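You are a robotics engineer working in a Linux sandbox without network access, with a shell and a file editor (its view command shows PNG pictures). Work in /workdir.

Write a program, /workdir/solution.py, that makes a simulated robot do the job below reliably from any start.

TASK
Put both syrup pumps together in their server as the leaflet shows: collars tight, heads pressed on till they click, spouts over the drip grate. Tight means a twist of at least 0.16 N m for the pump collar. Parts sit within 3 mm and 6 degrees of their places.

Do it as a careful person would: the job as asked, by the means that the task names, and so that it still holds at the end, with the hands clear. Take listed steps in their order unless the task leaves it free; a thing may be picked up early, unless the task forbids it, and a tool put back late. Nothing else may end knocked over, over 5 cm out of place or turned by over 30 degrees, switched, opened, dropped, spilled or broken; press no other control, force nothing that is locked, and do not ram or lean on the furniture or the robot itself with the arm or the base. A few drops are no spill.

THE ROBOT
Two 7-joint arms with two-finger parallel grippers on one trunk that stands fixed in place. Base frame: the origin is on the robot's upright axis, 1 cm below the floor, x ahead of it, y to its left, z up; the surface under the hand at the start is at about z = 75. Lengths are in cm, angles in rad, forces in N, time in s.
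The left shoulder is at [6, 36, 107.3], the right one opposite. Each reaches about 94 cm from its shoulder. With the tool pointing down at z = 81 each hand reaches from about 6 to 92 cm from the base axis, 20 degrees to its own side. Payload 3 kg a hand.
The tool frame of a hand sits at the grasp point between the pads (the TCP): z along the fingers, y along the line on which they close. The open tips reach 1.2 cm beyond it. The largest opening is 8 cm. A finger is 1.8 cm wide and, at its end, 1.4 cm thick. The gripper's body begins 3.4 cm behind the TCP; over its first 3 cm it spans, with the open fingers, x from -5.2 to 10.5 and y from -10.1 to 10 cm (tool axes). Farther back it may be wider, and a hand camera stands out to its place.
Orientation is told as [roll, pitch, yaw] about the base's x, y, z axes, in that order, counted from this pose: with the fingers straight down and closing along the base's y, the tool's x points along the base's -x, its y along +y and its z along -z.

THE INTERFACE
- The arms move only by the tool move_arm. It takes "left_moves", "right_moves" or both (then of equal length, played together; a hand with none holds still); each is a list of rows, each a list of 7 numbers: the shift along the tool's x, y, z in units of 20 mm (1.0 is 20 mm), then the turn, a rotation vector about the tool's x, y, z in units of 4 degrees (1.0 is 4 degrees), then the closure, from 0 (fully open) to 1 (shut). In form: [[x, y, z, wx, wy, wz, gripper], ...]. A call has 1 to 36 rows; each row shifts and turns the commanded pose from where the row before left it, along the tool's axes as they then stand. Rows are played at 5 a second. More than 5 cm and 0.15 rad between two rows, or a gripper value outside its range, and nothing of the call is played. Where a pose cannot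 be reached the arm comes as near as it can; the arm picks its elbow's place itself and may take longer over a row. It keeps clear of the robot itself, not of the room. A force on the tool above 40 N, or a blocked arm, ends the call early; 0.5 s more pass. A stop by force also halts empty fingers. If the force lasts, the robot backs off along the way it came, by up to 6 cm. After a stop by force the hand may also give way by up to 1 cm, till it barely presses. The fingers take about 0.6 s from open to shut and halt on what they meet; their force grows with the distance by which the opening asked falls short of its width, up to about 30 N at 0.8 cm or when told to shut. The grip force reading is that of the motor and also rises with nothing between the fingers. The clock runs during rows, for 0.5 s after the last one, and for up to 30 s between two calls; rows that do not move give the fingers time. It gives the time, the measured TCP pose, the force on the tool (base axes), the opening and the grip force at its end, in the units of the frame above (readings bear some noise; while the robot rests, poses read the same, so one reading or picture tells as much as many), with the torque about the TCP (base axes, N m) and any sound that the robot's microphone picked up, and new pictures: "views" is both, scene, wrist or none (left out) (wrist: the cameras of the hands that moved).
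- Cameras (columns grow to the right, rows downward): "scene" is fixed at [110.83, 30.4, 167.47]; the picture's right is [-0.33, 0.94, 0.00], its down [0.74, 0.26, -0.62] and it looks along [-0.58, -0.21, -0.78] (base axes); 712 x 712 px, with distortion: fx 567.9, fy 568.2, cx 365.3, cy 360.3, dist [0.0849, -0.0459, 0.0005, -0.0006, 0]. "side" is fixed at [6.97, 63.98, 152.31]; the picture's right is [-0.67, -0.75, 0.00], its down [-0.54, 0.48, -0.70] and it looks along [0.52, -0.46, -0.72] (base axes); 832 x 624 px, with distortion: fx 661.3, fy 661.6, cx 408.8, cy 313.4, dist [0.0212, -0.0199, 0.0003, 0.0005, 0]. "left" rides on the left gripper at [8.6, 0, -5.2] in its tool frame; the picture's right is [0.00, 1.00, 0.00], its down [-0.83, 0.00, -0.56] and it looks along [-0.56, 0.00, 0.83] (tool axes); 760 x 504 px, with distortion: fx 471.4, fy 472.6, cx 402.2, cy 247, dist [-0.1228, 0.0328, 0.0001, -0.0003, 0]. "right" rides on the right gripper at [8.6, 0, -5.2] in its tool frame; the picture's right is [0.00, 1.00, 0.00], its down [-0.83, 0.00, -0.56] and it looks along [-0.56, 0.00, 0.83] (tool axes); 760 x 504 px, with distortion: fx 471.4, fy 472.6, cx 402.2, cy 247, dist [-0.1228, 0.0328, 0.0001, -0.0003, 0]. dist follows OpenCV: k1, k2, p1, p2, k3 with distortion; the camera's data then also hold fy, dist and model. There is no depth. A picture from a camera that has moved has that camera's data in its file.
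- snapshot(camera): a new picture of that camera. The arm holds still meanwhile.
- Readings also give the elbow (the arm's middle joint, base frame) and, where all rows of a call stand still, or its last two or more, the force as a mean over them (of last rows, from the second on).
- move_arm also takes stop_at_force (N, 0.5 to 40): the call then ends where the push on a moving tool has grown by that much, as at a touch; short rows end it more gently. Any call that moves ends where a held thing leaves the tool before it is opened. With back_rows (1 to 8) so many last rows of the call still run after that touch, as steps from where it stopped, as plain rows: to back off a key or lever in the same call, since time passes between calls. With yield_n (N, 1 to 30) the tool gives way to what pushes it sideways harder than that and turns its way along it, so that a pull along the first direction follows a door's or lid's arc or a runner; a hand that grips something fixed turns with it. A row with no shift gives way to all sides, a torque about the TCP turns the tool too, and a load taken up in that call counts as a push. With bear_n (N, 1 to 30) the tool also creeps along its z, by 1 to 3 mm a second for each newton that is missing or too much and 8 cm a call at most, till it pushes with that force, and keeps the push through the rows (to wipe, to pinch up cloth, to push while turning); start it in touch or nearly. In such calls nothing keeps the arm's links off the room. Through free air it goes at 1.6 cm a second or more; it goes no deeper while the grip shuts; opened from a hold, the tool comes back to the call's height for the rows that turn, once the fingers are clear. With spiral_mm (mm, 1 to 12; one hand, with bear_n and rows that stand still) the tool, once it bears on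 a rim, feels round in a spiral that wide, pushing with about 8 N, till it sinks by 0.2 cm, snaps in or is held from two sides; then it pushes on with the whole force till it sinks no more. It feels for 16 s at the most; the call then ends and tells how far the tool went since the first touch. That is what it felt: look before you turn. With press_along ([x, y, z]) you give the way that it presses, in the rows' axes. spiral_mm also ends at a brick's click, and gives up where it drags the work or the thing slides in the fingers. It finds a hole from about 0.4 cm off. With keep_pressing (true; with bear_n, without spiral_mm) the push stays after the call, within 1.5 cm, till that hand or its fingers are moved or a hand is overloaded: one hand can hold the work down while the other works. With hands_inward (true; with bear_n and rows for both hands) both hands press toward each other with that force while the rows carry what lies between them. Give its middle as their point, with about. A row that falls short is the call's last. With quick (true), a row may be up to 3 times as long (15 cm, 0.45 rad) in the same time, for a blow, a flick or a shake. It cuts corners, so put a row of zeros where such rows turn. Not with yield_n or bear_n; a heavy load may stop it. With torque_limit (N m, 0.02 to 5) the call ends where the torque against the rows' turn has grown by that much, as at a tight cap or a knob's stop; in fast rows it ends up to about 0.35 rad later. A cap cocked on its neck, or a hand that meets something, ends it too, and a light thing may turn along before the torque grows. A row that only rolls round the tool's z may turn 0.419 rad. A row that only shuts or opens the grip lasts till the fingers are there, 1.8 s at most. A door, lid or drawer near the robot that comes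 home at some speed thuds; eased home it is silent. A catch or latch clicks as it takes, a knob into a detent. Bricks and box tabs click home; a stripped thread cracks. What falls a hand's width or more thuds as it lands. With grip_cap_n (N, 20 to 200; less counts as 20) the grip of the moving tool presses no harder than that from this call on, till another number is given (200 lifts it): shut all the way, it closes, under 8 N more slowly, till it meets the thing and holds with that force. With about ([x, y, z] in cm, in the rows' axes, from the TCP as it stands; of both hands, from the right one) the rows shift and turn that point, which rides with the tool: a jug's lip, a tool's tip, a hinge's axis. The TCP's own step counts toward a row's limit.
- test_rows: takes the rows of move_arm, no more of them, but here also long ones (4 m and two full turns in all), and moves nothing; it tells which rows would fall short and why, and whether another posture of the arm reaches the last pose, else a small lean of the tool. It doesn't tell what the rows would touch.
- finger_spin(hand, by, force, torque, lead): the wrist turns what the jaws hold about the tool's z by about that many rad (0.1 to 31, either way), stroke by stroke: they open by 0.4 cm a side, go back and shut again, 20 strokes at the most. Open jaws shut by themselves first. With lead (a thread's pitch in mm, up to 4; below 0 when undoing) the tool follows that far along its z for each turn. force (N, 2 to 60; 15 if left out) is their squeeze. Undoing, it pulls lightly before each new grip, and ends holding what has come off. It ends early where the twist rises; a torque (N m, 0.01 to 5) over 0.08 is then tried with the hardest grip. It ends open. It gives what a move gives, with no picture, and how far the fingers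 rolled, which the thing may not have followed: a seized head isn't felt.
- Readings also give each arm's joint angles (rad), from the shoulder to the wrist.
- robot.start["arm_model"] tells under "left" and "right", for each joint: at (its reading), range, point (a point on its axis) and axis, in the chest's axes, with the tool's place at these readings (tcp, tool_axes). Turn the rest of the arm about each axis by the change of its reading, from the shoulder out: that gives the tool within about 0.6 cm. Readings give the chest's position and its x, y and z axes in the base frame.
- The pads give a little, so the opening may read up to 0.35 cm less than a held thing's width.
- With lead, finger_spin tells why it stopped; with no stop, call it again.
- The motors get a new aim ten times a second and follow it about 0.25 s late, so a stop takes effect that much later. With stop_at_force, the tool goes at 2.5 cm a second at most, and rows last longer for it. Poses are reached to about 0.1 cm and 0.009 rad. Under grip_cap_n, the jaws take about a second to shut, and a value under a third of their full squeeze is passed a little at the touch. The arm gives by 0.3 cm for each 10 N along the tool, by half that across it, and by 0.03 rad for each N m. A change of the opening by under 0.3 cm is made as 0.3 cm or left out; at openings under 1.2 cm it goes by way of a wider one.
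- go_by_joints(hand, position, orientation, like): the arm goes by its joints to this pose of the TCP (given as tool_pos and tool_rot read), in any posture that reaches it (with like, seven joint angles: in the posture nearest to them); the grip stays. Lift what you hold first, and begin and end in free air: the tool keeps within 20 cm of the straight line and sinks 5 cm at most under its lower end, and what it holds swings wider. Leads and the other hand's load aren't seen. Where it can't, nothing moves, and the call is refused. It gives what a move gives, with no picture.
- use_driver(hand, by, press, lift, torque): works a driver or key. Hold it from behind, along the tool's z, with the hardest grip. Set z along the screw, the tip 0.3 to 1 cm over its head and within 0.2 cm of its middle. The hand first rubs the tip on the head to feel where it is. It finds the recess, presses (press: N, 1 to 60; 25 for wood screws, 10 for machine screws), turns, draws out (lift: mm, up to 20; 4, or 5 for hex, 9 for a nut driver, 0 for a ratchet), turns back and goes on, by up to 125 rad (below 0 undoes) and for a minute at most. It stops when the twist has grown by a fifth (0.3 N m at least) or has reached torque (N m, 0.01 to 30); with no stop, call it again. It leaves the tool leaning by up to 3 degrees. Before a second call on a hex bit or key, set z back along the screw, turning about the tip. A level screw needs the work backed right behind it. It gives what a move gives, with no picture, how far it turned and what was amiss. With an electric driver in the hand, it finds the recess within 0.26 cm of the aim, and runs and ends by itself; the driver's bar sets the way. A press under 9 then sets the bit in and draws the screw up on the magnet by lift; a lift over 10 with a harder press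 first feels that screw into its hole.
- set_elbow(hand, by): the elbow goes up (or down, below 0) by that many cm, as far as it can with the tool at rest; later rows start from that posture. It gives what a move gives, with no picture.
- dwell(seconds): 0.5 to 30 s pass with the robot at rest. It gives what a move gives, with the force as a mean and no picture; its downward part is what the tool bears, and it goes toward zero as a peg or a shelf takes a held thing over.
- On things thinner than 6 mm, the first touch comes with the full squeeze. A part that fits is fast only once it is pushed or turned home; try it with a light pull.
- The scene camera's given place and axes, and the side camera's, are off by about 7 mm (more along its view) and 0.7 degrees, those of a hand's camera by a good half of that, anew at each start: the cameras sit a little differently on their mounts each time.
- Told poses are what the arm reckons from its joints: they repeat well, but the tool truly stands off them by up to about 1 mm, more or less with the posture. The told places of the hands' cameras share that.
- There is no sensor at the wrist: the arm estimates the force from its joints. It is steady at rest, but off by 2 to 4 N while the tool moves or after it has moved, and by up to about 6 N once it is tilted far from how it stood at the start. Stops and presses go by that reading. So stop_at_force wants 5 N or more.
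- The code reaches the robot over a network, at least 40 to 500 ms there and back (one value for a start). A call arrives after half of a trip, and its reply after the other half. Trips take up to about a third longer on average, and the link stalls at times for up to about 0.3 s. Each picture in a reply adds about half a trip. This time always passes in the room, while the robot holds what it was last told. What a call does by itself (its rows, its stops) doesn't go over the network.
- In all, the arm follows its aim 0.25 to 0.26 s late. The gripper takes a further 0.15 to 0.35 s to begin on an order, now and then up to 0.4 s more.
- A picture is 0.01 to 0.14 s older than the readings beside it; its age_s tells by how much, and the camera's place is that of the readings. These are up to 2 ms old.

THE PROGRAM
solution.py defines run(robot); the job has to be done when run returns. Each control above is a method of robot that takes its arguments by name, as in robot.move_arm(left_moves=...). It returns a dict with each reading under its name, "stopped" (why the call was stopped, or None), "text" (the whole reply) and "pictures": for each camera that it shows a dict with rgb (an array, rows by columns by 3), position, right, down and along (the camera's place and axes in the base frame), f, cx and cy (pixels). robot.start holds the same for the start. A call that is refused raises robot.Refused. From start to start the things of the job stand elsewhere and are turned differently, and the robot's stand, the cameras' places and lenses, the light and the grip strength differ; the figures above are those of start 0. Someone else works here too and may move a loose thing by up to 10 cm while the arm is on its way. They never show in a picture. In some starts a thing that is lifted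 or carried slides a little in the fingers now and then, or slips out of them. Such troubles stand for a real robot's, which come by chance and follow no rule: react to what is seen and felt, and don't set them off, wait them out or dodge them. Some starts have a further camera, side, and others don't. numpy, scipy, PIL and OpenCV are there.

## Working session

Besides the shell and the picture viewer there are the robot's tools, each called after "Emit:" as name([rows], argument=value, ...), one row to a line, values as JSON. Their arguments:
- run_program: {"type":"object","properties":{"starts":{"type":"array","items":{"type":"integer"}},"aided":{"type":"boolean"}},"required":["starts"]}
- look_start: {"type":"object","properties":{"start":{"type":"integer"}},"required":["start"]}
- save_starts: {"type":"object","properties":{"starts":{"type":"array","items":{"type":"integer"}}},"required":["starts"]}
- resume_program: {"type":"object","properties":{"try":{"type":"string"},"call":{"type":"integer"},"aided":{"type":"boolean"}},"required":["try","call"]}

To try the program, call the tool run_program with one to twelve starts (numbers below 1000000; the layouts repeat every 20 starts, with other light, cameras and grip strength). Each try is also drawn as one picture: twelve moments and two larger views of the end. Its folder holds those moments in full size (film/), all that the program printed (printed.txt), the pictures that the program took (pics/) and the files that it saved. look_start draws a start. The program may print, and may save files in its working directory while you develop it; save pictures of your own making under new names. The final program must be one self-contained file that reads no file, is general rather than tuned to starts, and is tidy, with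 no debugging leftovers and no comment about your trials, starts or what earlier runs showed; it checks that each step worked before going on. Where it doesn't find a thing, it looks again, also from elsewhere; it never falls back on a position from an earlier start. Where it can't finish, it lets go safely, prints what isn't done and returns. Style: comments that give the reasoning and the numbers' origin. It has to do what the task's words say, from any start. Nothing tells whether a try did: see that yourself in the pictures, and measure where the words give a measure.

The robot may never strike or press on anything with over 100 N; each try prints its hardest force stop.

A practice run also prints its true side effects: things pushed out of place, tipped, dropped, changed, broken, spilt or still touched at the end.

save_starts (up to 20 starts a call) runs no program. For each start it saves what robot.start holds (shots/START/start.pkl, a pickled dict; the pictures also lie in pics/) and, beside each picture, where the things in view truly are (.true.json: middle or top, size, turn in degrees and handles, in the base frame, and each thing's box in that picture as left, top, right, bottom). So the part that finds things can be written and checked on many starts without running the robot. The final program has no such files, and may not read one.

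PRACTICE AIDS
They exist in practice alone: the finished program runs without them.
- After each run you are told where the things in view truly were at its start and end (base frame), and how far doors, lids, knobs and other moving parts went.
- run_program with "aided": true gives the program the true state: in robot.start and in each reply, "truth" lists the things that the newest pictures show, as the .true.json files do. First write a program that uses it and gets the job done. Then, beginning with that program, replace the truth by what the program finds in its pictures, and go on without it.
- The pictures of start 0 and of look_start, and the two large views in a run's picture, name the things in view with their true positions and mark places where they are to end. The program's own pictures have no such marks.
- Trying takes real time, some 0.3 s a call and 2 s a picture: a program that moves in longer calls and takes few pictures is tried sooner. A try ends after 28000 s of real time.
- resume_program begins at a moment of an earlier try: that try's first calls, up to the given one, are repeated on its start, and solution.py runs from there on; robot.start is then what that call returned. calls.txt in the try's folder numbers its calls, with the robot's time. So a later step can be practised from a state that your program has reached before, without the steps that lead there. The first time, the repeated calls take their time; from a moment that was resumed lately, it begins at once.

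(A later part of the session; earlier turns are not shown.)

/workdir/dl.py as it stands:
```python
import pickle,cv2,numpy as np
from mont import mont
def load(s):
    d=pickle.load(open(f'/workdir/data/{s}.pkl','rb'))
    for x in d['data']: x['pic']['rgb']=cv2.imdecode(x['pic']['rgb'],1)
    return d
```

View /workdir/runs/053_start130/film.png

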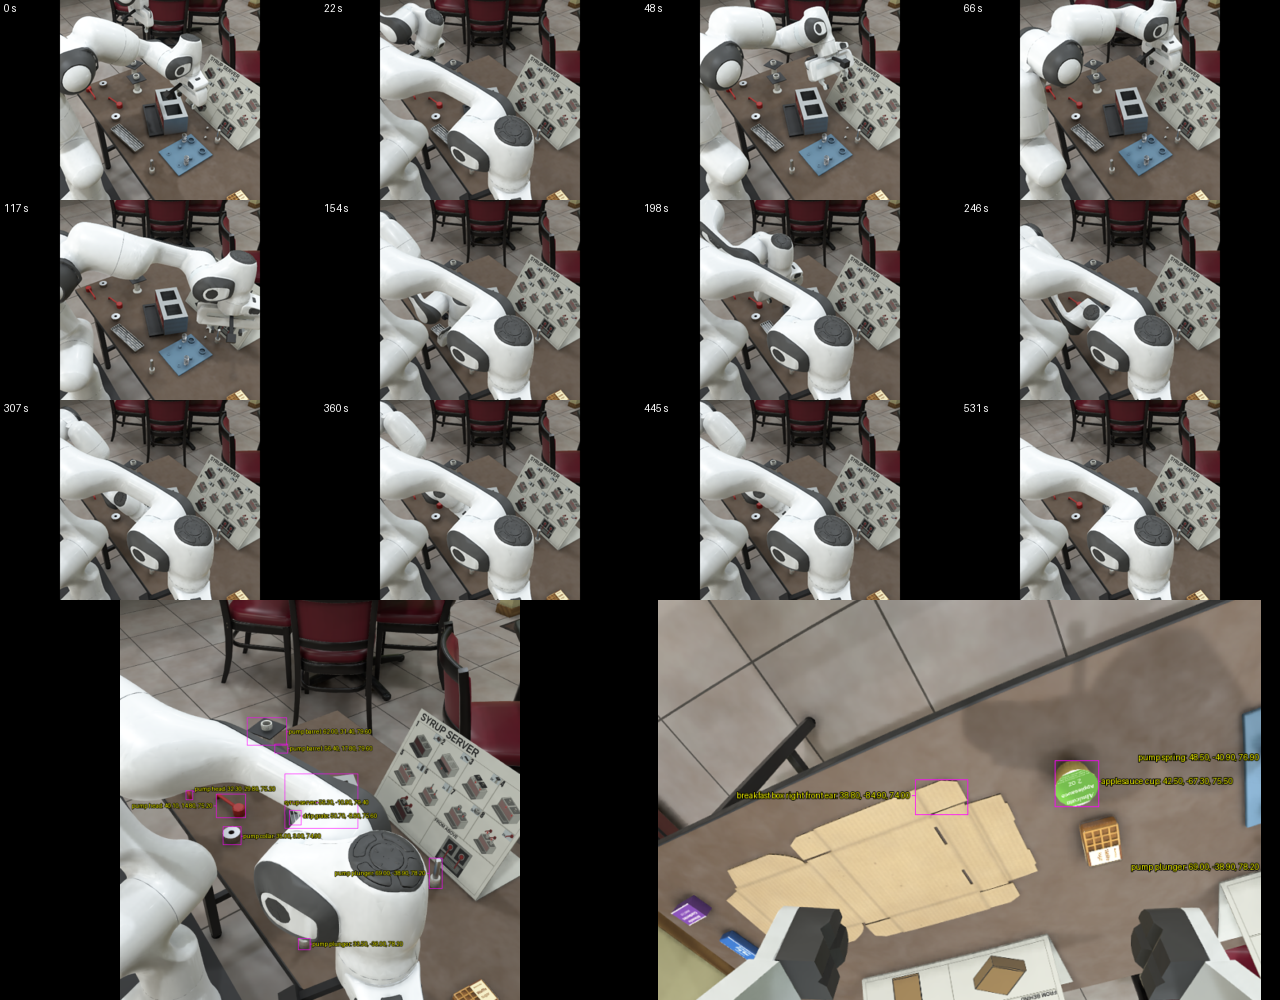

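```bash
cd /workdir && cat t84.py lib.py dev/debug.py | cut -c1-220; ls runs/053_start130 runs/053_start130/pics | head -60 | tr '\n' ' '
```

```text
from lib import *
import sys,time
REC=[]
old=Search.find
def find(self,kind,count=1,solids=None):
    global is_convincing
    seen=[]; oc=Search.candidates; of=Scene.fit
    def cand(s,*a):
        for sc_,th in oc(s,*a): seen.append([sc_,None,th]); yield sc_,th
    def fit(s,things,*a,**k):
        r=of(s,things,*a,**k); seen[-1][1]=r; return r
    Search.candidates,Scene.fit=cand,fit
    try: f=old(self,kind,count,solids)
    finally: Search.candidates,Scene.fit=oc,of
    REC.append((kind,seen,f)); return f
Search.find=find
for r in sys.argv[1:]:
    cams,V=survey_of(r); T=truth_of(V); REC.clear()
    for c in cams.values(): c.error=np.eye(4); c.table_colour=np.zeros(4,np.float32)
    sc=Scene(); sc.calibrate(V); print(r,"missing",sc.missing(),"wrong",[(t.kind,t.position) for t in sc.things if T and t.kind not in("leaflet",*SURROUNDINGS) and (norm(err(t,T)[0][:2])>1 or abs(err(t,T)[1])>20)],"- -")
    for n,(kind,seen,f) in enumerate(REC):
        if kind in SOFT or n<5: continue
        for a,b,th in seen:
            if th in f: print(r,kind,'T',round(float(a),3),round(float(b),3),int(th.lies))
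            elif all(norm(th.middle-o.middle)>max(2,o.radius) for o in f): print(r,kind,'F',round(float(a),3),round(float(b),3),int(th.lies),flush=True)
import glob
exec(''.join(open(f).read() for f in sorted(glob.glob('/workdir/src/*.py'))))
from dl import *
np.set_printoptions(precision=2,suppress=True,linewidth=200)
NAMES='TABLE WHITE BLACK STEEL MIRROR HOLE SHADE RED LABEL BLUE COIL PAPER FOOD ROBOT'.split()
def kind_of(t):
    if 'leaflet' in t['name']: return 'leaflet'
    return {'syrup server':'server','drip grate':'grate','valve ball':'ball','drying board':'board','syrup pump leaflet':'leaflet','wrapped waffle':'waffle','applesauce cup':'cup'}.get(t['name'],t['name'].replace('pump '
def from_truth(t):
    k=kind_of(t)
    if k not in SHAPES: return None
    P=shift(t['centre'][0],t['centre'][1],t['foot_top_z'][0])@turn(Z*np.radians(t['yaw']))
    if k=='head': P=P@shift(y=4.2,z=.1)
    if k=='ball': P=shift(*t['centre'])@shift(z=-.8)
    x=Thing(k,P); x.t=t; x.lying=k!='ball' and t['tilt']>30
    return x
def views_of(d):
    cams={}; V=[]
    for x in d['data']:
        if x['hand'] not in cams: cams[x['hand']]=Camera(x['pic'],x['tool'])
        v=View(x['pic'],cams[x['hand']],x['gap']); v.x=x; v.hand=x['hand']; v.tag=x['tag']; V.append(v)
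    return cams,V
def truth_of(V):
    seen={}
    for v in V:
        for t in v.x['truth']: seen[t['name'],tuple(np.round(t['centre']))]=t
    return [x for x in map(from_truth,seen.values()) if x]
def err(th,T):
    c=[t for t in T if t.kind==th.kind]
    if not c: return np.full(3,99.),99,None
    f=lambda t:(apply(th.pose,Z*th.bounds[1,2]/2)[0]-t.t['centre']) if t.lying else th.position-t.position
    t=min(c,key=lambda t:norm(f(t))); per=RESTS[th.kind][0][1]
    a=np.degrees(wrap(np.arctan2(th.pose[1,0],th.pose[0,0])-np.radians(t.t['yaw']),per)) if per and not t.lying else 0
    if t.lying!=(th.pose[2,2]<.7): a=90
    return f(t),a,t
def draw(v,things,world=None,crop=None,size=None):
    k=3; im=cv2.resize(v.rgb[...,::-1].copy(),None,fx=k,fy=k,interpolation=cv2.INTER_CUBIC)
    for t in things:
        if not v.may_show(t): continue
        o=Outline(t,v,world or things,.3)
        if not len(o.points): continue
        w=o.match(np.zeros(len(o.points)),.04)[1]
        for p,x in zip(o.pixels,w): cv2.circle(im,tuple(np.rint((p+.5)*k-.5).astype(int).tolist()),2 if crop is not None else 4,(0,255,0) if x>.3 else (0,0,255),-1)
    if crop is not None:
        c=(v.pixels(crop.middle)[0]+.5)*k; r=int(max(crop.radius*1.25,2)*470/norm(crop.middle-v.eye)*k)
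        im=cv2.resize(cv2.getRectSubPix(im,(2*r,2*r),tuple(c.tolist())),(size,size),interpolation=cv2.INTER_AREA)
    return im
def restore(s):
    d=load(s); cams,V=views_of(d); r=pickle.load(open(f'/workdir/data/sv{s}.pkl','rb')); sc=Scene(); sc.doubt=.04; sc.table=r['table']; sc.corner=r['border']; sc.things=[Thing(*t) for t in r['things']]
    for h,c in cams.items(): c.error,c.table_colour=r['cams'][h]
    return d,cams,V,sc
def topdown(sc,V,T=(),k=3):
    G=lattice(np.arange(120,5,-1/k),np.arange(80,-90,-1/k),[sc.table])[:,:,0]; A=[]
    for v in V:
        p=v.pixels(G); a=sample(v.rgb,p).astype(np.float32); a[~v.shows(p)]=np.nan; A.append(a)
    import warnings; warnings.simplefilter('ignore')
    im=np.nan_to_num(np.nanmedian(A,0))[...,::-1].astype(np.uint8).copy()
    im[abs(sc.inside_border(G))<.2]=(0,255,255); f=lambda p:(int((80-p[1])*k),int((120-p[0])*k))
    for t in sc.things:
        P=apply(t.pose,lattice(*t.bounds.T).reshape(-1,3)); cv2.polylines(im,[cv2.convexHull(np.array([f(p) for p in P]))],True,(0,255,0))
    for t in T: cv2.circle(im,f(t.position),2,(255,0,255),-1)
    return im
def rdir(r): return glob.glob(f'/workdir/runs/{r}*')[0] if '_' not in r else '/workdir/runs/'+r.replace('_','_start')
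def shot(r,n,*more):
    """scene as known when picture n (the last one given) was taken, and the views"""
    V=[]
    for k in (n,*more):
        x=pickle.load(open(f'{rdir(r)}/p{k:03d}.pkl','rb')); x['pic']['rgb']=cv2.imdecode(x['pic']['rgb'],1)
        c=Camera(x['pic'],x['tool']); c.mount,c.error,c.table_colour=x['cam']; v=View(x['pic'],c,x['gap'],x['load'] and Thing(*x['load'])); v.x=x; V.append(v)
    sc=Scene(); sc.table,sc.corner,sc.doubt=x['table'],x['corner'],.04; sc.things=[Thing(*t) for t in x['things']]
    return sc,V
def show(r,ns,cols=3,scale=.25,edges=True,out='v/a.png'):
    ims=[]
    for n in ns:
        sc,(v,)=shot(*(n if isinstance(n,tuple) else (r,n))); th=[t for t in sc.things if t.kind not in('floor','leaflet')]+v.in_hand[1:]
        im=draw(v,th if edges else [],sc.things); cv2.putText(im,str(n),(20,90),0,3,(0,255,255),6); ims.append(im)
    mont(ims,out,cols,scale)
def survey_of(r,ns=range(2,16)):
    sc,V=shot(r,*ns); cams={}
    for v in V: v.camera=cams.setdefault(v.x['hand'],v.camera); v.hand=v.x['hand']
    return cams,V
def cerr(cams): return ' '.join(f"{h[0]}{c.error[:3,3]}{np.degrees(rotation_vector(c.error))}" for h,c in cams.items())
def first(r):
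    """scene after the survey of a run, with the survey's views"""
    sc,V=shot(r,*range(2,16),16); V=V[:-1]; st=pickle.load(open(sorted(glob.glob(rdir(r)+'/state*.pkl'),key=lambda f:(len(f),f))[0],'rb')); sc.things=[Thing(*t) for t in st['things']]
    for v in V: v.camera.error,v.camera.table_colour=st['cams'][v.x['hand']=='right'][:2]
    return sc,V


# ---- debugging wrappers (never part of the final file)
import pickle,time,traceback
np.set_printoptions(precision=2,suppress=True,linewidth=200)
DBG=dict(truth=[],n=0,calls=0,job=None)
def _kind(t): return {'syrup server':'server','drip grate':'grate','valve ball':'ball','drying board':'board','wrapped waffle':'waffle','applesauce cup':'cup'}.get(t['name'],t['name'].replace('pump ',''))
def _true(th):
    c=[t for t in DBG['truth'] if _kind(t)==th.kind]
    if not c: return None,None
    m=th.middle if th.kind!='ball' else th.position+Z*.8
    t=min(c,key=lambda t:norm(m-t['centre'])); return m-t['centre'],t
def _e(th,axes=np.eye(3)):
    e,t=_true(th)
    if t is None: return '-'
    per=RESTS[th.kind][0][1]; a=np.degrees(wrap(heading(th.pose)-np.radians(t['yaw']),per)) if per else 0
    return f"{e@axes} a{a:.1f} t{t['tilt']}/{np.degrees(np.arccos(min(1,th.pose[2,2]))):.0f}"
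def log(*a): open('log.txt','a').write(f"[{DBG['calls']} p{DBG['n']-1}] "+' '.join(map(str,a))+'\n')
_print=print
def print(*a):
    log('!',*a)
    if not str(a[0]).startswith('   '): _print(f"[{DBG['calls']} p{DBG['n']-1}]",*a)
def wrap_(cls,name):
    def deco(f):
        old=getattr(cls,name); setattr(cls,name,lambda self,*a,**k:f(old,self,*a,**k))
    return deco
@wrap_(Arm,'picture')
def _(old,self):
    r=self.robot.snapshot(camera=self.hand); DBG['truth']=r.get('truth') or []; p=r['pictures'][self.hand]; j=DBG['job']; DBG['calls']+=1
    if j:
        q=dict(p); q['rgb']=cv2.imencode('.png',p['rgb'])[1]; sc=j.scene
        pickle.dump(dict(pic=q,truth=DBG['truth'],hand=self.hand,tool=self.pose,gap=self.gap,load=self.load and (self.load.kind,self.load.pose),cam=(self.camera.mount,self.camera.error,self.camera.table_colour),table=sc.
    DBG['n']+=1
    return p
@wrap_(Arm,'command')
def _(old,self,control,aim,**k):
    DBG['calls']+=1; h0=self.heard; t='EXC'
    try:
        t=old(self,control,aim,**k); return t
    finally:
        o={a:b for a,b in k.items() if a in('stop_at_force','bear_n','torque_limit','grip_cap_n')}
        if t or o or self.heard!=h0: log('  .',self.hand[0],'J' if 'like' in k else '',*[f'{a[:4]}{b}' for a,b in o.items()],'z',round(self.pose[2,3]-DBG['job'].scene.table,2),'off',(self.pose-aim)[:3,3],'F',self.reading
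@wrap_(Handling,'pick')
def _(old,self,part,arm,pose):
    log('pick',part.kind,arm.hand,part.position,'lean',lean_of(pose).round(1),'lies'*int(part.lies)); old(self,part,arm,pose); log('picked',part.kind,_e(part,arm.pose[:3,:3]),arm.reading('grip_force'))
@wrap_(Handling,'measure_load')
def _(old,self,arm,view):
    A=view.tool[:3,:3]; e0=_e(view.in_hand[-1],A); u=old(self,arm,view); log('load',arm.load.kind,u and round(u,2),e0,'->',_e(view.in_hand[-1],A)); return u
@wrap_(Job,'measure_server')
def _(old,self,views,place):
    old(self,views,place); A=views[-1].tool[:3,:3]; log('server',_e(self.scene.server,A),*[_e(b,A) for b in self.fitted(place,'barrel')],round(self.scene.support([self.scene.server],views),2))
@wrap_(Job,'inspect')
def _(old,self,part,*a):
    r=old(self,part,*a); e,t=_true(part); log('inspect',part.kind,r[:3,3],rotation_vector(r),_e(part,self.scene.server.pose[:3,:3]),t and np.array(t['foot_top_z'])-self.scene.table); return r
@wrap_(Job,'press')
def _(old,self,part,*a):
    r=old(self,part,*a); log('press',part.kind,round(r,2)); return r
@wrap_(Job,'finish_grate')
def _(old,self,part):
    try: old(self,part)
    finally: e,t=_true(part); log('grate',_e(part,self.scene.server.pose[:3,:3]),t and np.array(t['foot_top_z'])-self.scene.table)
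@wrap_(Handling,'put_down')
def _(old,self,arm,*a): log('put_down',arm.load.kind); old(self,arm,*a)
@wrap_(Job,'complete')
def _(old,self,kind,place):
    sc=self.scene; log('=====',kind,place,self.arms[0].readings['clock'])
    pickle.dump(dict(table=sc.table,corner=sc.corner,things=[(t.kind,t.pose,None,t.fitted) for t in sc.things],cams=[(a.camera.error,a.camera.table_colour,a.opening,a in self.parked) for a in self.arms],step=(kind,place)
    if DBG.get('skip') and DBG['skip']!=(kind,place): return
    DBG['skip']=None
    if kind==UNTIL: raise Failed('until')
    old(self,kind,place)
@wrap_(Bench,'find_everything')
def _(old,self):
    DBG['job']=self
    if RESUME:
        r=pickle.loads(RESUME); sc=self.scene; sc.table,sc.corner,sc.doubt=r['table'],r['corner'],.04; sc.things=[Thing(*t) for t in r['things']]; DBG['skip']=r['step']
        for a,(e,c,o,p) in zip(self.arms,r['cams']):
            a.camera.error,a.camera.table_colour,a.opening=e,c,o
            if p: self.parked.add(a)
    else: old(self)
    log('table',self.scene.table)
@wrap_(Handling,'seek')
def _(old,self,thing):
    n=DBG['n']
    try: old(self,thing); log('found',thing.kind,f'p{n}',thing.middle-Z*self.scene.table,_e(thing))
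    except Lost: log('LOST',thing.kind,f'p{n}'); raise
@wrap_(Handling,'push')
def _(old,self,thing,arm,path): log('push',thing.kind,arm.hand,(path[-1]-path[0])[:3,3],lean_of(path[0]).round(1)); old(self,thing,arm,path)
@wrap_(Job,'turn_collar')
def _(old,self,*a): r=old(self,*a); log('twist',round(r,2)); return r
@wrap_(Job,'locate_grate')
def _(old,self,*a): r=old(self,*a); log('rest',r[:3,3]); return r
@wrap_(Bench,'low_way')
def _(old,self,arm,goal):
    r=old(self,arm,goal); log('way',arm.load.kind,r and (len(r),np.array([(p@arm.load.pose)[2,3]-self.scene.table for p in r[::4]]).round().astype(int).tolist())); return r
@wrap_(Arm,'follow')
def _(old,self,poses):
    q=self.reading('joint angles')[2]; old(self,poses)
    if len(poses)>9 and self.load: log('  q3',q,self.reading('joint angles')[2],(self.pose-poses[-1])[:3,3])
runs/053_start130: calls.txt film film.png pics printed.txt solution.py  runs/053_start130/pics: 000_left.json 000_left.png 000_right.json 000_right.png 000_scene.json 000_scene.png 000_side.json 000_side.png 001_left.json 001_left.png 002_right.json 002_right.png 010_left.json 010_left.png 013_left.json 013_left.png 017_left.json 017_left.png 021_left.json 021_left.png 024_left.json 024_left.png 028_left.json 028_left.png 032_left.json 032_left.png 038_right.json 038_right.png 042_right.json 042_right.png 046_right.json 046_right.png 049_right.json 049_right.png 053_right.json 053_right.png 057_right.json 057_right.png 060_right.json 060_right.png 065_right.json 065_right.png 069_right.json 069_right.png 072_right.json 072_right.png 080_left.json 080_left.png 084_left.json 084_left.png 087_left.json 
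```

```bash
cd /workdir && cat src/g_handling.py
```

```text
# ------------------------------------------------------------------- handling

@dataclass
class Part:
    """How a kind of part is handled. Heights are those of its underside over the table."""
    width: float  # between the pads
    tips: float  # from its underside up to the fingertips
    hover: float  # where it is lined up, about 1 cm over the first thing it will meet
    release: float  # where it is let go
    short: float  # how far short of that it may stop and still be safe to let go
    seat: float  # where it ends


BORE_BOTTOM, NECK_TOP, STEM_TOP = 3.75, 13.35, 18.55
PARTS = {
    "grate": Part(5.6, 0.4, 4.0, 1.45, 0.9, RECESS_FLOOR),
    # It is held by its neck and hangs by its lid on the server's top.
    "barrel": Part(3.4, 10.1, SERVER_TOP + 1.2, 1.75, 0.35, 1.75),
    # Ball and spring are let go with the fingertips 1 cm over the neck and slide down the bore.
    "ball": Part(1.6, 0.2, NECK_TOP + 1.2, NECK_TOP + 0.6, 0.4, 3.0),
    "spring": Part(2.24, 2.7, NECK_TOP + 0.9, NECK_TOP - 1.6, 0.8, 5.2),
    "plunger": Part(1.4, 6.6, NECK_TOP + 0.9, 9.75, 2.8, 9.75),
    # The collar is let go on the stem just before the stem's top would meet the palm.
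    "collar": Part(4.6, 0.4, STEM_TOP + 0.9, 14.0, 2.0, 11.7),
    "head": Part(3.4, 0.6, STEM_TOP + 0.9, 17.1, 0.8, 17.1),
}
# The fingers open this much wider than a part: four times the cameras' error on each side.
SPARE_OPENING = 1.3
# Flat pads fix a part only across themselves. It may sit about as it was taken, have slid along
# them, or have tilted too: the reach and the freedom of the fit for each case, where y is the
# line on which the jaws close, and z the part's axis.
IN_THE_HAND = ((0.3, (0.05, 0.1, 0.05, 0, 0, 0.1)), (1.2, (0.5, 0.1, 0.5, 0, 0, 0.1)),
               (1.2, (0.5, 0.1, 0.5, 0, 0.1, 0.1)))
# These have much the same outline either way up, and for the spring either way will do.
END_FOR_END = {kind: lying(kind, 0, np.pi) for kind in ("spring", "collar", "head")}
# Grips on a lying part that are good only for laying it somewhere else: how far along from the
# middle of its axis, and the turn from closing across it. The hand is 21 cm wide, so near a wall it
# has to take a spring or plunger askew; the closing jaws swivel these into line.
RELAY_GRIPS = {"spring": [*itertools.product((0, 1.2, -1.2), [0]),
                          *itertools.product([0], (0.35, -0.35, 0.7, -0.7, 1.2, -1.2, np.pi / 2))],
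               "plunger": [*itertools.product((0, 1.5), np.arange(-3, 4) * 0.35),
                           *itertools.product([3.1], (0, 0.35, -0.35))],
               "head": [(0, np.pi / 2), (-0.2, 0.63)]}
SWIVEL_PERIODS = {"spring": np.pi / 2, "plunger": np.pi}
# To stand a fallen head up the jaws would have to close in the line of its spout. So it is taken
# across its diagonal, 0.63 rad off that line, and turned about that as far as the table lets the
# hand, by 1.3 rad: into the first two of these poses, from which it sinks onto its base. From the
# other two an upturned head sinks onto its side.
TOPPLING = {"head": [lying("head", tilt, roll * side)
                     for tilt, roll in ((-0.56, 0.41), (0.05, 1.9)) for side in (-1, 1)]}
LEANS = (0, 0.2, -0.2, 0.4, -0.4, 0.6, -0.6, 0.8, -0.8)
# A grip this far off a part's axis takes it lying down with the camera still clear of the table.
STEEPEST = 1.15
# An upturned collar or head is first laid on its side. Held like this, at its upper end, that turn
# keeps the hand's back 0.6 cm over the table at its start, and the camera at its end.
TIPPING_GRIP = tool_pose((0.5, 0, 0.3), 0, 0.95)
# Where and which way the server is pushed so that it slides straight: in line with its weight,
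# at the tray's front or just under the top of the other three walls.
SERVER_FACES = (((0, -9.7, 0.4), Y), ((0, 9.7, 9.7), -Y),
                ((-11.8, 2, 9.7), X), ((11.8, 2, 9.7), -X))
IN_PLACE = 4.5  # the task lets a thing end 5 cm out of place


@cache
def grips(kind):
    """The tool's poses in the frame of the upright part."""
    spots = {"grate": [(x, yaw) for x in (-8, 0, 8) for yaw in (0, np.pi)],
             # The spout has to pass between the fingers.
             "head": [(0, yaw) for yaw in YAWS if abs(np.sin(yaw)) > 0.8],
             }.get(kind, [(0, yaw) for yaw in YAWS])
    return np.array([tool_pose((x, 0, PARTS[kind].tips + tip_depth(lean)), yaw, lean)
                     for lean in (*LEANS, STEEPEST) for x, yaw in spots])


def tip_depth(lean):
    """How far the lowest corner of a 1.8 cm wide fingertip lies under the tool's point."""
    return FINGER_TIP * np.cos(lean) + 0.9 * abs(np.sin(lean))


def width_of(kind, holds):
    """The width between the pads, for poses of the part in the tool's frame. Of a long part that
    lies askew only the 3 cm count that a leaning finger may cover."""
    width, length = PARTS[kind].width, Thing(kind, UPRIGHT).bounds[1, 2]
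    skew = np.arcsin(abs(holds[..., 1, 2]).clip(0, 1))
    return np.minimum(width * np.cos(skew) + length * np.sin(skew),
                      width / np.cos(skew) + 3 * np.tan(skew))


def opening_for(kind, holds):
    return np.minimum(width_of(kind, holds) + SPARE_OPENING, 8.0).round(2)


def is_level(poses):
    """Whether the jaws close level and the hand comes from above, as it has to near the table."""
    return (abs(poses[..., 2, 1]) < 0.05) & (lean_of(poses) < 1)


def is_toppling(kind, poses):
    tilts = [pose[2, 2] for pose in TOPPLING.get(kind, [])]
    return np.isclose(poses[..., 2, 2, None], tilts).any(-1)


def without_lean(pose):
    return tool_pose(pose[:3, 3], heading(pose @ FINGERS_DOWN))


def off_ground(poses, ground):
    """The tool's poses, raised where the fingertips would come within 2 mm of the ground."""
    poses = poses.copy()
    poses[..., 2, 3] = np.maximum(poses[..., 2, 3], ground + 0.2 + tip_depth(lean_of(poses)))
    return poses


def pushing(point, way, depth):
    """The tool's poses in which shut fingers, going this way with their tips at the point's height,
    meet a thing there that reaches `depth` up along them."""
    poses, onward, ends = [], unit(way), skin(fingers(0)[::2], 0.2)
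    for yaw, lean in itertools.product(YAWS, LEANS):
        pose = tool_pose(Z * tip_depth(lean), yaw, lean)
        tips = apply(pose, ends)
        tips = tips[tips[:, 2] < depth] * (1, 1, 0)
        foremost = tips[tips @ onward > (tips @ onward).max() - 0.05].mean(0)
        poses.append(shift(*point - foremost) @ pose)
    return np.array(poses)


def spun(pose, kind):
    """The pose in all the turns about its own axis in which the part looks the same."""
    period = RESTS[kind][0][1] or YAWS[1]
    return np.array([pose @ turn(Z * yaw) for yaw in np.arange(0, 2 * np.pi - 1e-6, period)])


class Handling(Bench):
    """Picking parts up, lining them up and putting them down."""

    def loose(self, *kinds):
        return [part for part in self.scene.all(*kinds or PARTS) if not part.fitted]

    def pick_poses(self, part):
        """The tool's poses that take the part as it rests, with level jaws clear of the ground."""
        poses = part.pose @ grips(part.kind)
        if part.kind in END_FOR_END:
            poses = np.vstack([poses, part.pose @ END_FOR_END[part.kind] @ grips(part.kind)])
        if part.kind in ("collar", "head") and part.pose[2, 2] < -0.9:
            end = shift(*part.position) @ turn(Z * heading(part.pose))
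            poses = np.vstack([poses, spun(end, "collar") @ TIPPING_GRIP])
        if part.lies:
            axis, ways = part.pose[:3, 2], RELAY_GRIPS.get(part.kind, [(0, 0)])
            across, side = np.arctan2(*axis[1::-1]), np.copysign(1, part.pose[2, 0])
            poses = np.vstack([poses, [
                tool_pose(part.core + axis * along, across + side * yaw + back, lean)
                for (along, yaw), back, lean in itertools.product(ways, (0, np.pi), LEANS)]])
        ground = max(self.scene.ground(part.core), part.foot[:, 2].min())
        poses = off_ground(poses[is_level(poses)], ground)
        itself = HeightMap([part], self.scene.table)
        openings = opening_for(part.kind, inverse(poses) @ part.pose)
        astride = np.array([itself.is_clear(apply(pose, finger_skin(opening)), 0)
                            for pose, opening in zip(poses, openings)], bool)
        return poses[astride & (itself.lift_needed(apply(poses, hand_skin(0.9)), 0.8) <= 0)]

    @staticmethod
    def holds_for(part, picks):
        """The part's pose in the shut jaws for each pick; a spring's free end is to go down."""
        holds = inverse(picks) @ part.pose
        if part.lies and part.kind in SWIVEL_PERIODS:
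            skews = np.arctan2(picks[:, 0, 1], -picks[:, 1, 1]) - np.arctan2(*part.pose[1::-1, 2])
            skews = wrap(skews, SWIVEL_PERIODS[part.kind])
            holds = [turn(pick[2, :3] * skew) for pick, skew in zip(picks, skews)] @ holds
        if part.kind == "spring":
            holds[holds[:, 2, 2] > 0] @= END_FOR_END["spring"]
        if part.kind == "collar":  # it is round, so it can be tipped about any line of the jaws
            holds = np.array([hold @ turn(Z * np.arctan2(*hold[1, 1::-1])) for hold in holds])
        return holds

    def rate_grips(self, arm, kind, poses, holds, space):
        hanging = PARTS[kind].tips + FINGER_TIP
        return self.rate(arm, poses, opening_for(kind, holds), space, hanging) - lean_of(poses)

    def rate_picks(self, arm, part, picks, space):
        scores = self.rate_grips(arm, part.kind, picks, inverse(picks) @ part.pose, space)
        swivelled = picks @ self.holds_for(part, picks)
        swivel = norm(np.cross(swivelled[:, :3, 2], part.pose[:3, 2]))
        hindered = space.lift_needed(apply(swivelled, skin(part.solids, 0.9)), 0) > 0.5
        return np.where(hindered & (swivel > 0.1), -np.inf, scores - 2 * swivel)

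    def rate_places(self, arm, kind, holds, targets, space):
        """The rating of the tool's pose for each hold (rows) and target (columns)."""
        poses = (targets[None] @ inverse(holds)[:, None]).reshape(-1, 4, 4)
        # With one finger under it, a part could not be let go.
        scores, level = np.full(len(poses), -np.inf), np.flatnonzero(abs(poses[:, 2, 1]) < 0.2)
        _, first, back = np.unique((poses[level] + 1e-4).round(2).reshape(-1, 16) + 0.0, axis=0,
                                   return_index=True, return_inverse=True)
        if len(first := level[first]):
            scores[level] = self.rate_grips(arm, kind, poses[first], holds[first // len(targets)],
                                            space)[back]
        # A finger that turns upright from more than 0.6 rad tips a toppling head back.
        toppling = np.tile(is_toppling(kind, targets), len(holds))
        scores[toppling & (lean_of(poses) > 0.6)] = -np.inf
        if len(some := np.flatnonzero(toppling & np.isfinite(scores))):
            upright = np.array([without_lean(pose) for pose in poses[some]])
            scores[some] = np.minimum(scores[some], self.rate(arm, upright, 8, space))
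        # A part is left out of one arm's reach, or upturned, only where nothing else will do.
        remote, upturned = self.overreach(targets[:, :3, 3]).max(0) > 8, targets[:, 2, 2] < -0.9
        scores = scores.reshape(len(holds), len(targets)) - 3 * remote - 9 * upturned
        if kind == "grate":  # its end sticks out past the server, where a loose part may stand
            plate = apply(targets, skin(SHAPES[kind], 0.9) * (1, 1, 0))
            plate[..., 2] = self.scene.table + PEG_TOP + 0.1
            scores[:, space.lift_needed(plate, 0) > 0] = -np.inf
        return scores

    def can_be_taken(self, part):
        picks, space = self.pick_poses(part), self.space(*self.loose())
        return any(np.isfinite(self.rate_picks(arm, part, picks, space)).any()
                   for arm in self.arms if len(picks))

    def plan(self, parts, targets, *ignored):
        """The best part, arm and grip to bring one of the parts to one of the targets, or None."""
        best, plan = -np.inf, None
        for part in parts:
            kind, space, picks = part.kind, self.space(part, *ignored), self.pick_poses(part)
            for arm in self.arms if len(picks) and len(targets) else ():
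                scores = self.rate_picks(arm, part, picks, space)
                able = np.flatnonzero(np.isfinite(scores))
                if len(able) == 0:
                    continue
                holds = self.holds_for(part, picks[able])
                scores = scores[able] + self.rate_places(arm, kind, holds, targets, space).max(1)
                if kind == "head":  # a spout that points to the camera can be measured in the hand
                    scores -= 0.5 * holds[:, 0, 1]
                scores -= 0.1 * (arm in self.parked)
                if scores.max() > best:
                    best, plan = scores.max(), (part, arm, picks[able[scores.argmax()]])
        return plan

    def check_way_up(self, part, views):
        """Only the size of the opening tells a collar's two ends apart, and only from close by."""
        pose, support = part.pose, self.scene.support([part], views)
        part.pose = pose @ END_FOR_END[part.kind]
        if self.scene.support([part], views) > support:
            raise Failed(f"the {part.kind} lies the other way up")
        part.pose = pose

    def pick(self, part, arm, pose):
        """Looks at the part from the side and from just above the grip, then takes it."""
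        opening = float(opening_for(part.kind, inverse(pose) @ part.pose))
        self.face([arm], part, 26 + part.radius, [(raised(pose, 6) @ CAMERA)[:3, 3]])
        arm.set_opening(opening)
        views, planned = [], pose
        for _ in range(2):
            if views:
                self.travel(arm, raised(pose, 6))
            views.append(self.look(arm))
            before = part.pose
            self.scene.refine(part, views)
            least = SEEN / (2 if part.kind in FAINT else 1)
            if part not in self.cleared and self.scene.support([part], views[-1:]) < least:
                self.doubt(part)
            pose = part.pose @ inverse(before) @ pose
        if part.kind == "collar" and not part.lies:
            self.check_way_up(part, views)
        if norm((pose - planned)[:3, 3]) > 0.3 and np.isinf(
                self.rate(arm, pose[None], opening, self.space(part))[0]):
            raise Failed(f"seen from close by, the grip on the {part.kind} has too little room")
        arm.move(raised(pose, 6))
        arm.descend(pose)
        arm.set_opening(0, grip_cap_n=200)
        hold = self.holds_for(part, arm.pose[None])[0]
        if not arm.spans(width_of(part.kind, hold)):
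            self.doubt(part)
        self.scene.things.remove(part)
        # The jaws have drawn it to their middle.
        arm.load = Thing(part.kind, shift(y=-Thing(part.kind, hold).core[1]) @ hold)

    def overreach(self, points):
        """For each arm, how far the points lie beyond what it reaches with ease."""
< truncated lines 276-280 >
...s."""
        spots = lattice(np.arange(30.0, 80, 4), np.arange(-40.0, 44, 4), [self.scene.table])
        spots = spots.reshape(-1, 3)
        edges = np.vstack([apply(thing.pose, skin(thing.solids, 2))[:, :2]
                           for thing in self.scene.things if thing.kind != "floor"])
        room = np.minimum(norm(spots[:, None, :2] - edges).min(1), self.scene.inside_border(spots))
        # Round the server the hands need more room than elsewhere.
        room = np.minimum(room, norm(spots - self.scene.server.position) / 2 - 2)
        rests = np.array([turn(Z * yaw) @ shift(*-Thing(kind, rest).middle[:2]) @ rest
                          for rest in [rest for rest, _ in RESTS[kind]] + TOPPLING.get(kind, [])
                          for yaw in YAWS])
        space, body, chosen = self.space(), skin(SHAPES[kind], 0.9), {}
        for count, merit in ((4, np.minimum(room, 13) - self.overreach(spots).max(0)),
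                             (6, room - self.overreach(spots).min(0))):
            for spot in spots[np.argsort(-merit)]:
                if len(chosen) < count and all(norm(spot - other) > 7 for other in chosen):
                    bodies = apply(rests, body) + spot
                    free = (np.isinf(space.height(bodies, 1.4)).all(1)
                            & (self.scene.inside_border(bodies).min(1) > 2))
                    if free.any():
                        chosen[tuple(spot)] = shift(*spot) @ rests[free]
        if not chosen:
            raise Failed(f"the table has no free spot for the {kind}")
        poses = np.vstack(list(chosen.values()))
        # A lying part may roll a few cm when it is let go.
        laid = poses[(abs(poses[:, 2, 2]) < 0.9) & (self.scene.inside_border(poses[:, :3, 3]) > 11)]
        rolled = laid @ turn(Z * np.pi * (kind != "head"))
        return np.vstack([poses[abs(poses[:, 2, 2]) > 0.9], laid, rolled])

    def stepping_stones(self, kind, targets):
        """The free spots from which the part can go on to one of the targets, if any are given.
        Standing, it offers every grip; lying, it has to be taken by its top."""
        spots = self.free_spots(kind)
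        if targets is None:
            return spots
        space, good = self.space(), spots[:, 2, 2] > 0.7
        picks = off_ground(spots[:, None] @ grips(kind), self.scene.table)
        index, grip = np.nonzero(is_level(picks) & ~good[:, None])
        holds = inverse(grips(kind)[grip])
        for arm in self.arms if len(index) else ():
            scores = (self.rate_grips(arm, kind, picks[index, grip], holds, space)
                      + self.rate_places(arm, kind, holds, targets, space).max(1))
            good[index[np.isfinite(scores)]] = True
        return spots[good]

    def carry(self, arm, targets, height):
        """Brings the held part to this height over the handiest target, and returns that."""
        scores = self.rate_places(arm, arm.load.kind, arm.load.pose[None], targets, self.space())[0]
        if np.isinf(scores.max()):
            raise Failed(f"the {arm.load.kind} can't be brought to its place in this grip")
        goals = targets @ inverse(arm.load.pose)
        way = norm((goals - arm.aim)[:, :3, 3]) + 3 * angle_between(arm.aim, goals)
        index = np.argmax(scores - way / 60)
        self.travel(arm, raised(goals[index], height))
        return targets[index]

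    def measure_load(self, arm, view):
        """Finds how the part sits in the fingers now, since it may have slid."""
        if arm.load.kind in FAINT:
            return  # from so near they show no outline at all, but they have room in the bore
        part, best = view.in_hand.pop(), SEEN
        across, axis, taken = view.tool[:3, 1], part.pose[:3, 2], part.pose
        # Steel that faces up mirrors the hand here, so it may have any colour.
        solids = [type(solid)(solid.frame, solid.half, ANYTHING, solid.side)
                  if solid.cap == STEEL else solid for solid in part.solids]
        for reach, freedom in IN_THE_HAND:
            guess = Thing(part.kind, taken, solids)
            support = self.scene.fit([guess], [view], reach, freedom,
                                     np.c_[np.cross(across, axis), across, axis])
            # One picture tells depth and tilt poorly, so a bolder guess has to fit clearly better.
            if support > best + 0.08 and norm(guess.position - taken[:3, 3]) < 2:
                best, part.pose = support, guess.pose
        view.in_hand.append(part)
        arm.load.pose = inverse(view.tool) @ part.pose

    def put_down(self, arm, spots=None):
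        """Stands the held part on a free spot of the table."""
        kind = arm.load.kind
        spots = self.free_spots(kind) if spots is None else spots
        target = self.carry(arm, spots, 5)
        self.measure_load(arm, arm.view())
        goal = target @ inverse(arm.load.pose)
        arm.move(raised(goal, 1.5))
        arm.feel(raised(goal, -0.2))
        self.scene.things.append(Thing(kind, target))
        arm.let_go()
        if is_toppling(kind, target):
            # The spout may now rest on a finger, which lets it down by turning upright.
            self.doubted.add(self.scene.things[-1])
            arm.play(straight(arm.aim, without_lean(arm.aim), 1, 0.05), stop_at_force=TOUCH)

    def move_aside(self, part, arm, pose, spots):
        self.pick(part, arm, pose)
        self.put_down(arm, spots)

    def best_path(self, paths, *ignored):
        """The arm and the path of poses that leave its shut hand the most room, or None."""
        space = self.space(*ignored)
        scores = np.array([
            (self.rate(arm, paths.reshape(-1, 4, 4), 0, space).reshape(paths.shape[:2])
             - lean_of(paths) - 0.1 * angle_between(arm.aim, paths[:, 0])[:, None]).min(1)
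            - 0.5 * (arm in self.parked) for arm in self.arms])
        arm, index = np.unravel_index(scores.argmax(), scores.shape)
        return (self.arms[arm], paths[index]) if np.isfinite(scores.max()) else None

    def nudges(self, parts):
        """Thing, point and way of each push that may get one of the parts out of a corner. Pushed
        along its axis a lying part does not roll, so those come first, and the server last."""
        eighths = (0, 4), (2, 6), (1, 3, 5, 7)
        for yaws, length, part in itertools.product(eighths, (4, 8, 13, 20), parts):
            for yaw in np.arctan2(*part.pose[1::-1, 2]) + np.pi / 4 * np.array(yaws):
                onward = turn(Z * yaw)[:3, 0]
                behind = part.core - 20 * onward
                point = behind + onward * cast([part], behind, onward[None])[0]
                yield part, np.r_[point[:2], part.foot[:, 2].max() + 0.2], length * onward
        yield from sorted(self.server_pushes(4, 2, 8, 12, 16),
                          key=lambda push: norm(self.slid + push[2]) > IN_PLACE)

    def server_pushes(self, *lengths):
        server = self.scene.server
        return [(server, apply(server.pose, point)[0], server.pose[:3, :3] @ onward * length)
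                for length, (point, onward) in itertools.product(lengths, SERVER_FACES)]

    def plan_push(self, pushes, parts, *ignored):
        """The first of the pushes that has room and helps with the parts, if any are given: the
        thing, the arm and its path up to 1 cm from the thing. Else None."""
        for thing, point, way in pushes:
            group = self.scene.with_contents(thing)
            steps = np.array([shift(*way * share) for share in spaced(0, 1, 2 / norm(way))])
            # A thing may be pushed off the drying board, but not onto it.
            track = apply(steps[1:], thing.foot)
            if (self.space(*group, *ignored).lift_needed(track, 0.4).max() > 0.7
                    or self.scene.inside_border(track[-1]).min() < 0):
                continue
            self.scene.displace(thing, way)
            helps = not parts or any(self.can_be_taken(part) for part in parts)
            self.scene.displace(thing, -way)
            starts = pushing(point - unit(way), way, 1.5)
            hands = apply(starts, np.vstack([hand_skin(1.8), finger_skin(0)]))
            starts = starts[HeightMap(group, self.scene.table).lift_needed(hands, 0.4) <= 0]
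            if helps and len(starts):
                if plan := self.best_path(steps @ starts[:, None], *group, *ignored):
                    return thing, *plan
        return None

    def push(self, thing, arm, path):
        self.travel(arm, raised(path[0], 5))
        arm.set_opening(0)
        self.look(arm)
        arm.descend(path[0])
        way = (path[-1] - path[0])[:3, 3]
        # The full server takes up to 25 N to slide.
        way = way - unit(way) * arm.feel(shift(*unit(way)) @ path[-1],
                                         force=33 if thing.kind == "server" else TOUCH)
        before = thing.position
        self.scene.displace(thing, way)
        arm.move(shift(*way) @ path[0])
        self.seek(thing)
        self.slid += (thing.position - before) * (thing.kind == "server")

    def return_server(self):
        """Pushes the server back if it had to make more room than it may end with."""
        for _ in range(4):
            if norm(self.slid) < IN_PLACE:
                return
            pushes = sorted((push for push in self.server_pushes(*range(2, 17))
                             if norm(self.slid + push[2]) < norm(self.slid) - 1),
                            key=lambda push: norm(self.slid + push[2]))
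            if plan := self.with_room(partial(self.plan_push, pushes, [])):
                self.push(*plan)
        raise Failed("the server is not back in its place")

    def fetch(self, kind, targets):
        """Returns an arm that holds a part of this kind in a grip that suits the targets."""
        for arm in self.arms:
            if arm.load and arm.load.kind == kind:
                return arm
            if arm.load:
                self.put_down(arm)
        wanted = self.loose(kind)
        if plan := self.with_room(partial(self.plan, wanted, targets), wanted):
            self.pick(*plan)
            return plan[1]
        # No grip serves both ends of the way, so the part has to change hands or grips.
        for onward in (targets, None):
            planner = partial(self.plan, wanted, self.stepping_stones(kind, onward))
            if plan := self.with_room(planner, wanted):
                self.move_aside(*plan, self.stepping_stones(kind, onward))
                raise Failed(f"the {kind} was put down to be taken anew")
        if plan := self.with_room(partial(self.plan_push, [*self.nudges(wanted)], wanted), wanted):
            self.push(*plan)
            raise Failed(f"the {plan[0].kind} was pushed, so that the {kind} can be taken")
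        raise Failed(f"no hand can get at the {kind}")

    def out_of_the_way(self, part, planner):
        """The free spots at which the part would leave the planner the room that it needs."""
        spots, pose, good = self.free_spots(part.kind), part.pose, []
        middles = apply(spots, part.bounds).mean(1)[:, :2].round() + 0.0
        _, first, back = np.unique(middles, axis=0, return_index=True, return_inverse=True)
        for spot in spots[first]:
            part.pose = spot
            good.append(bool(planner()))
        part.pose = pose
        return spots[np.array(good)[back]]

    def with_room(self, planner, needed=()):
        """What the planner finds once the loose parts in its way are moved aside, or None if
        that wouldn't help. The planner is called with the things that it may ignore."""
        loose = [part for part in self.loose() if part not in needed]
        if plan := planner():
            return plan
        if not planner(*loose):
            return None
        for part in sorted(loose, key=lambda part: not part.lies):
            others = [other for other in loose if other is not part]
            if planner(*others):
                loose = others
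        while loose:
            part = loose.pop(0)
            spots = self.out_of_the_way(part, partial(planner, *loose))
            if not (plan := self.plan([part], spots)):  # then it is freed for the next attempt
                self.with_room(partial(self.plan, [part], spots), [*needed, part])
                break
            self.move_aside(*plan, spots)
        return planner()

    def searches(self, thing):
        """Views, and how to search them: near the thing's old place, on the whole table, round and
        on the server, and on the table again from other sides. A part has to be somewhere, so in
        the end a faint likeness will do; the grip then tells whether it was right."""
        busy = [arm for arm in self.arms if arm.load]
        # It may have been moved by 10 cm, and a dropped part may roll a little farther.
        nearby = {"centre": thing.position[:2], "half": (16, 16),
                  "views": self.look_around(busy or self.arms, thing, 32 + thing.radius, 3)}
        yield nearby
        for arm in busy:
            self.put_down(arm)
        yield {"views": self.survey()}
        if thing.kind in PARTS:
            at_server = {"centre": self.scene.server.position[:2], "half": (18, 18),
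                         "views": self.look_around(self.arms, self.scene.server, 38, 4)}
            for level in (0, GRATE_TOP, SERVER_TOP + 0.2):  # the last also serves for the lids
                yield at_server | {"level": level}
        if thing.kind in ("server", *PARTS):
            yield {"views": self.survey(4)}
            yield nearby | {"bar": 0.5}
            yield {"views": self.survey(-4), "bar": 0.5}

    def seek(self, thing):
        """Finds a doubted thing again."""
        before = thing.position
        if any(self.scene.find_again(thing, **search) for search in self.searches(thing)):
            if norm(thing.position - before) < 0.4:
                self.cleared.add(thing)
        elif thing.kind in ("server", *PARTS):
            raise Lost(f"the {thing.kind} is nowhere to be seen")
        else:
            self.scene.things.remove(thing)

    def recover(self):
        """After a failure: finds what was lost or moved. Where nothing was, the grip may be at
        fault, so a held part is put down to be taken anew."""
        for arm in self.arms:
            if arm.has_lost_load:
                lost = Thing(arm.load.kind, shift(*arm.pose[:2, 3], self.scene.table))
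                self.scene.things.append(lost)
                self.doubted.add(lost)
                arm.load = None
            if arm.load and not self.doubted:
                self.put_down(arm)
            if not arm.load and arm.opening == 0:
                arm.let_go()
        # Large things first, since small ones may stand on them or behind them.
        for thing in sorted(self.doubted, key=lambda thing: -thing.radius):
            self.seek(thing)
            self.doubted.remove(thing)
```

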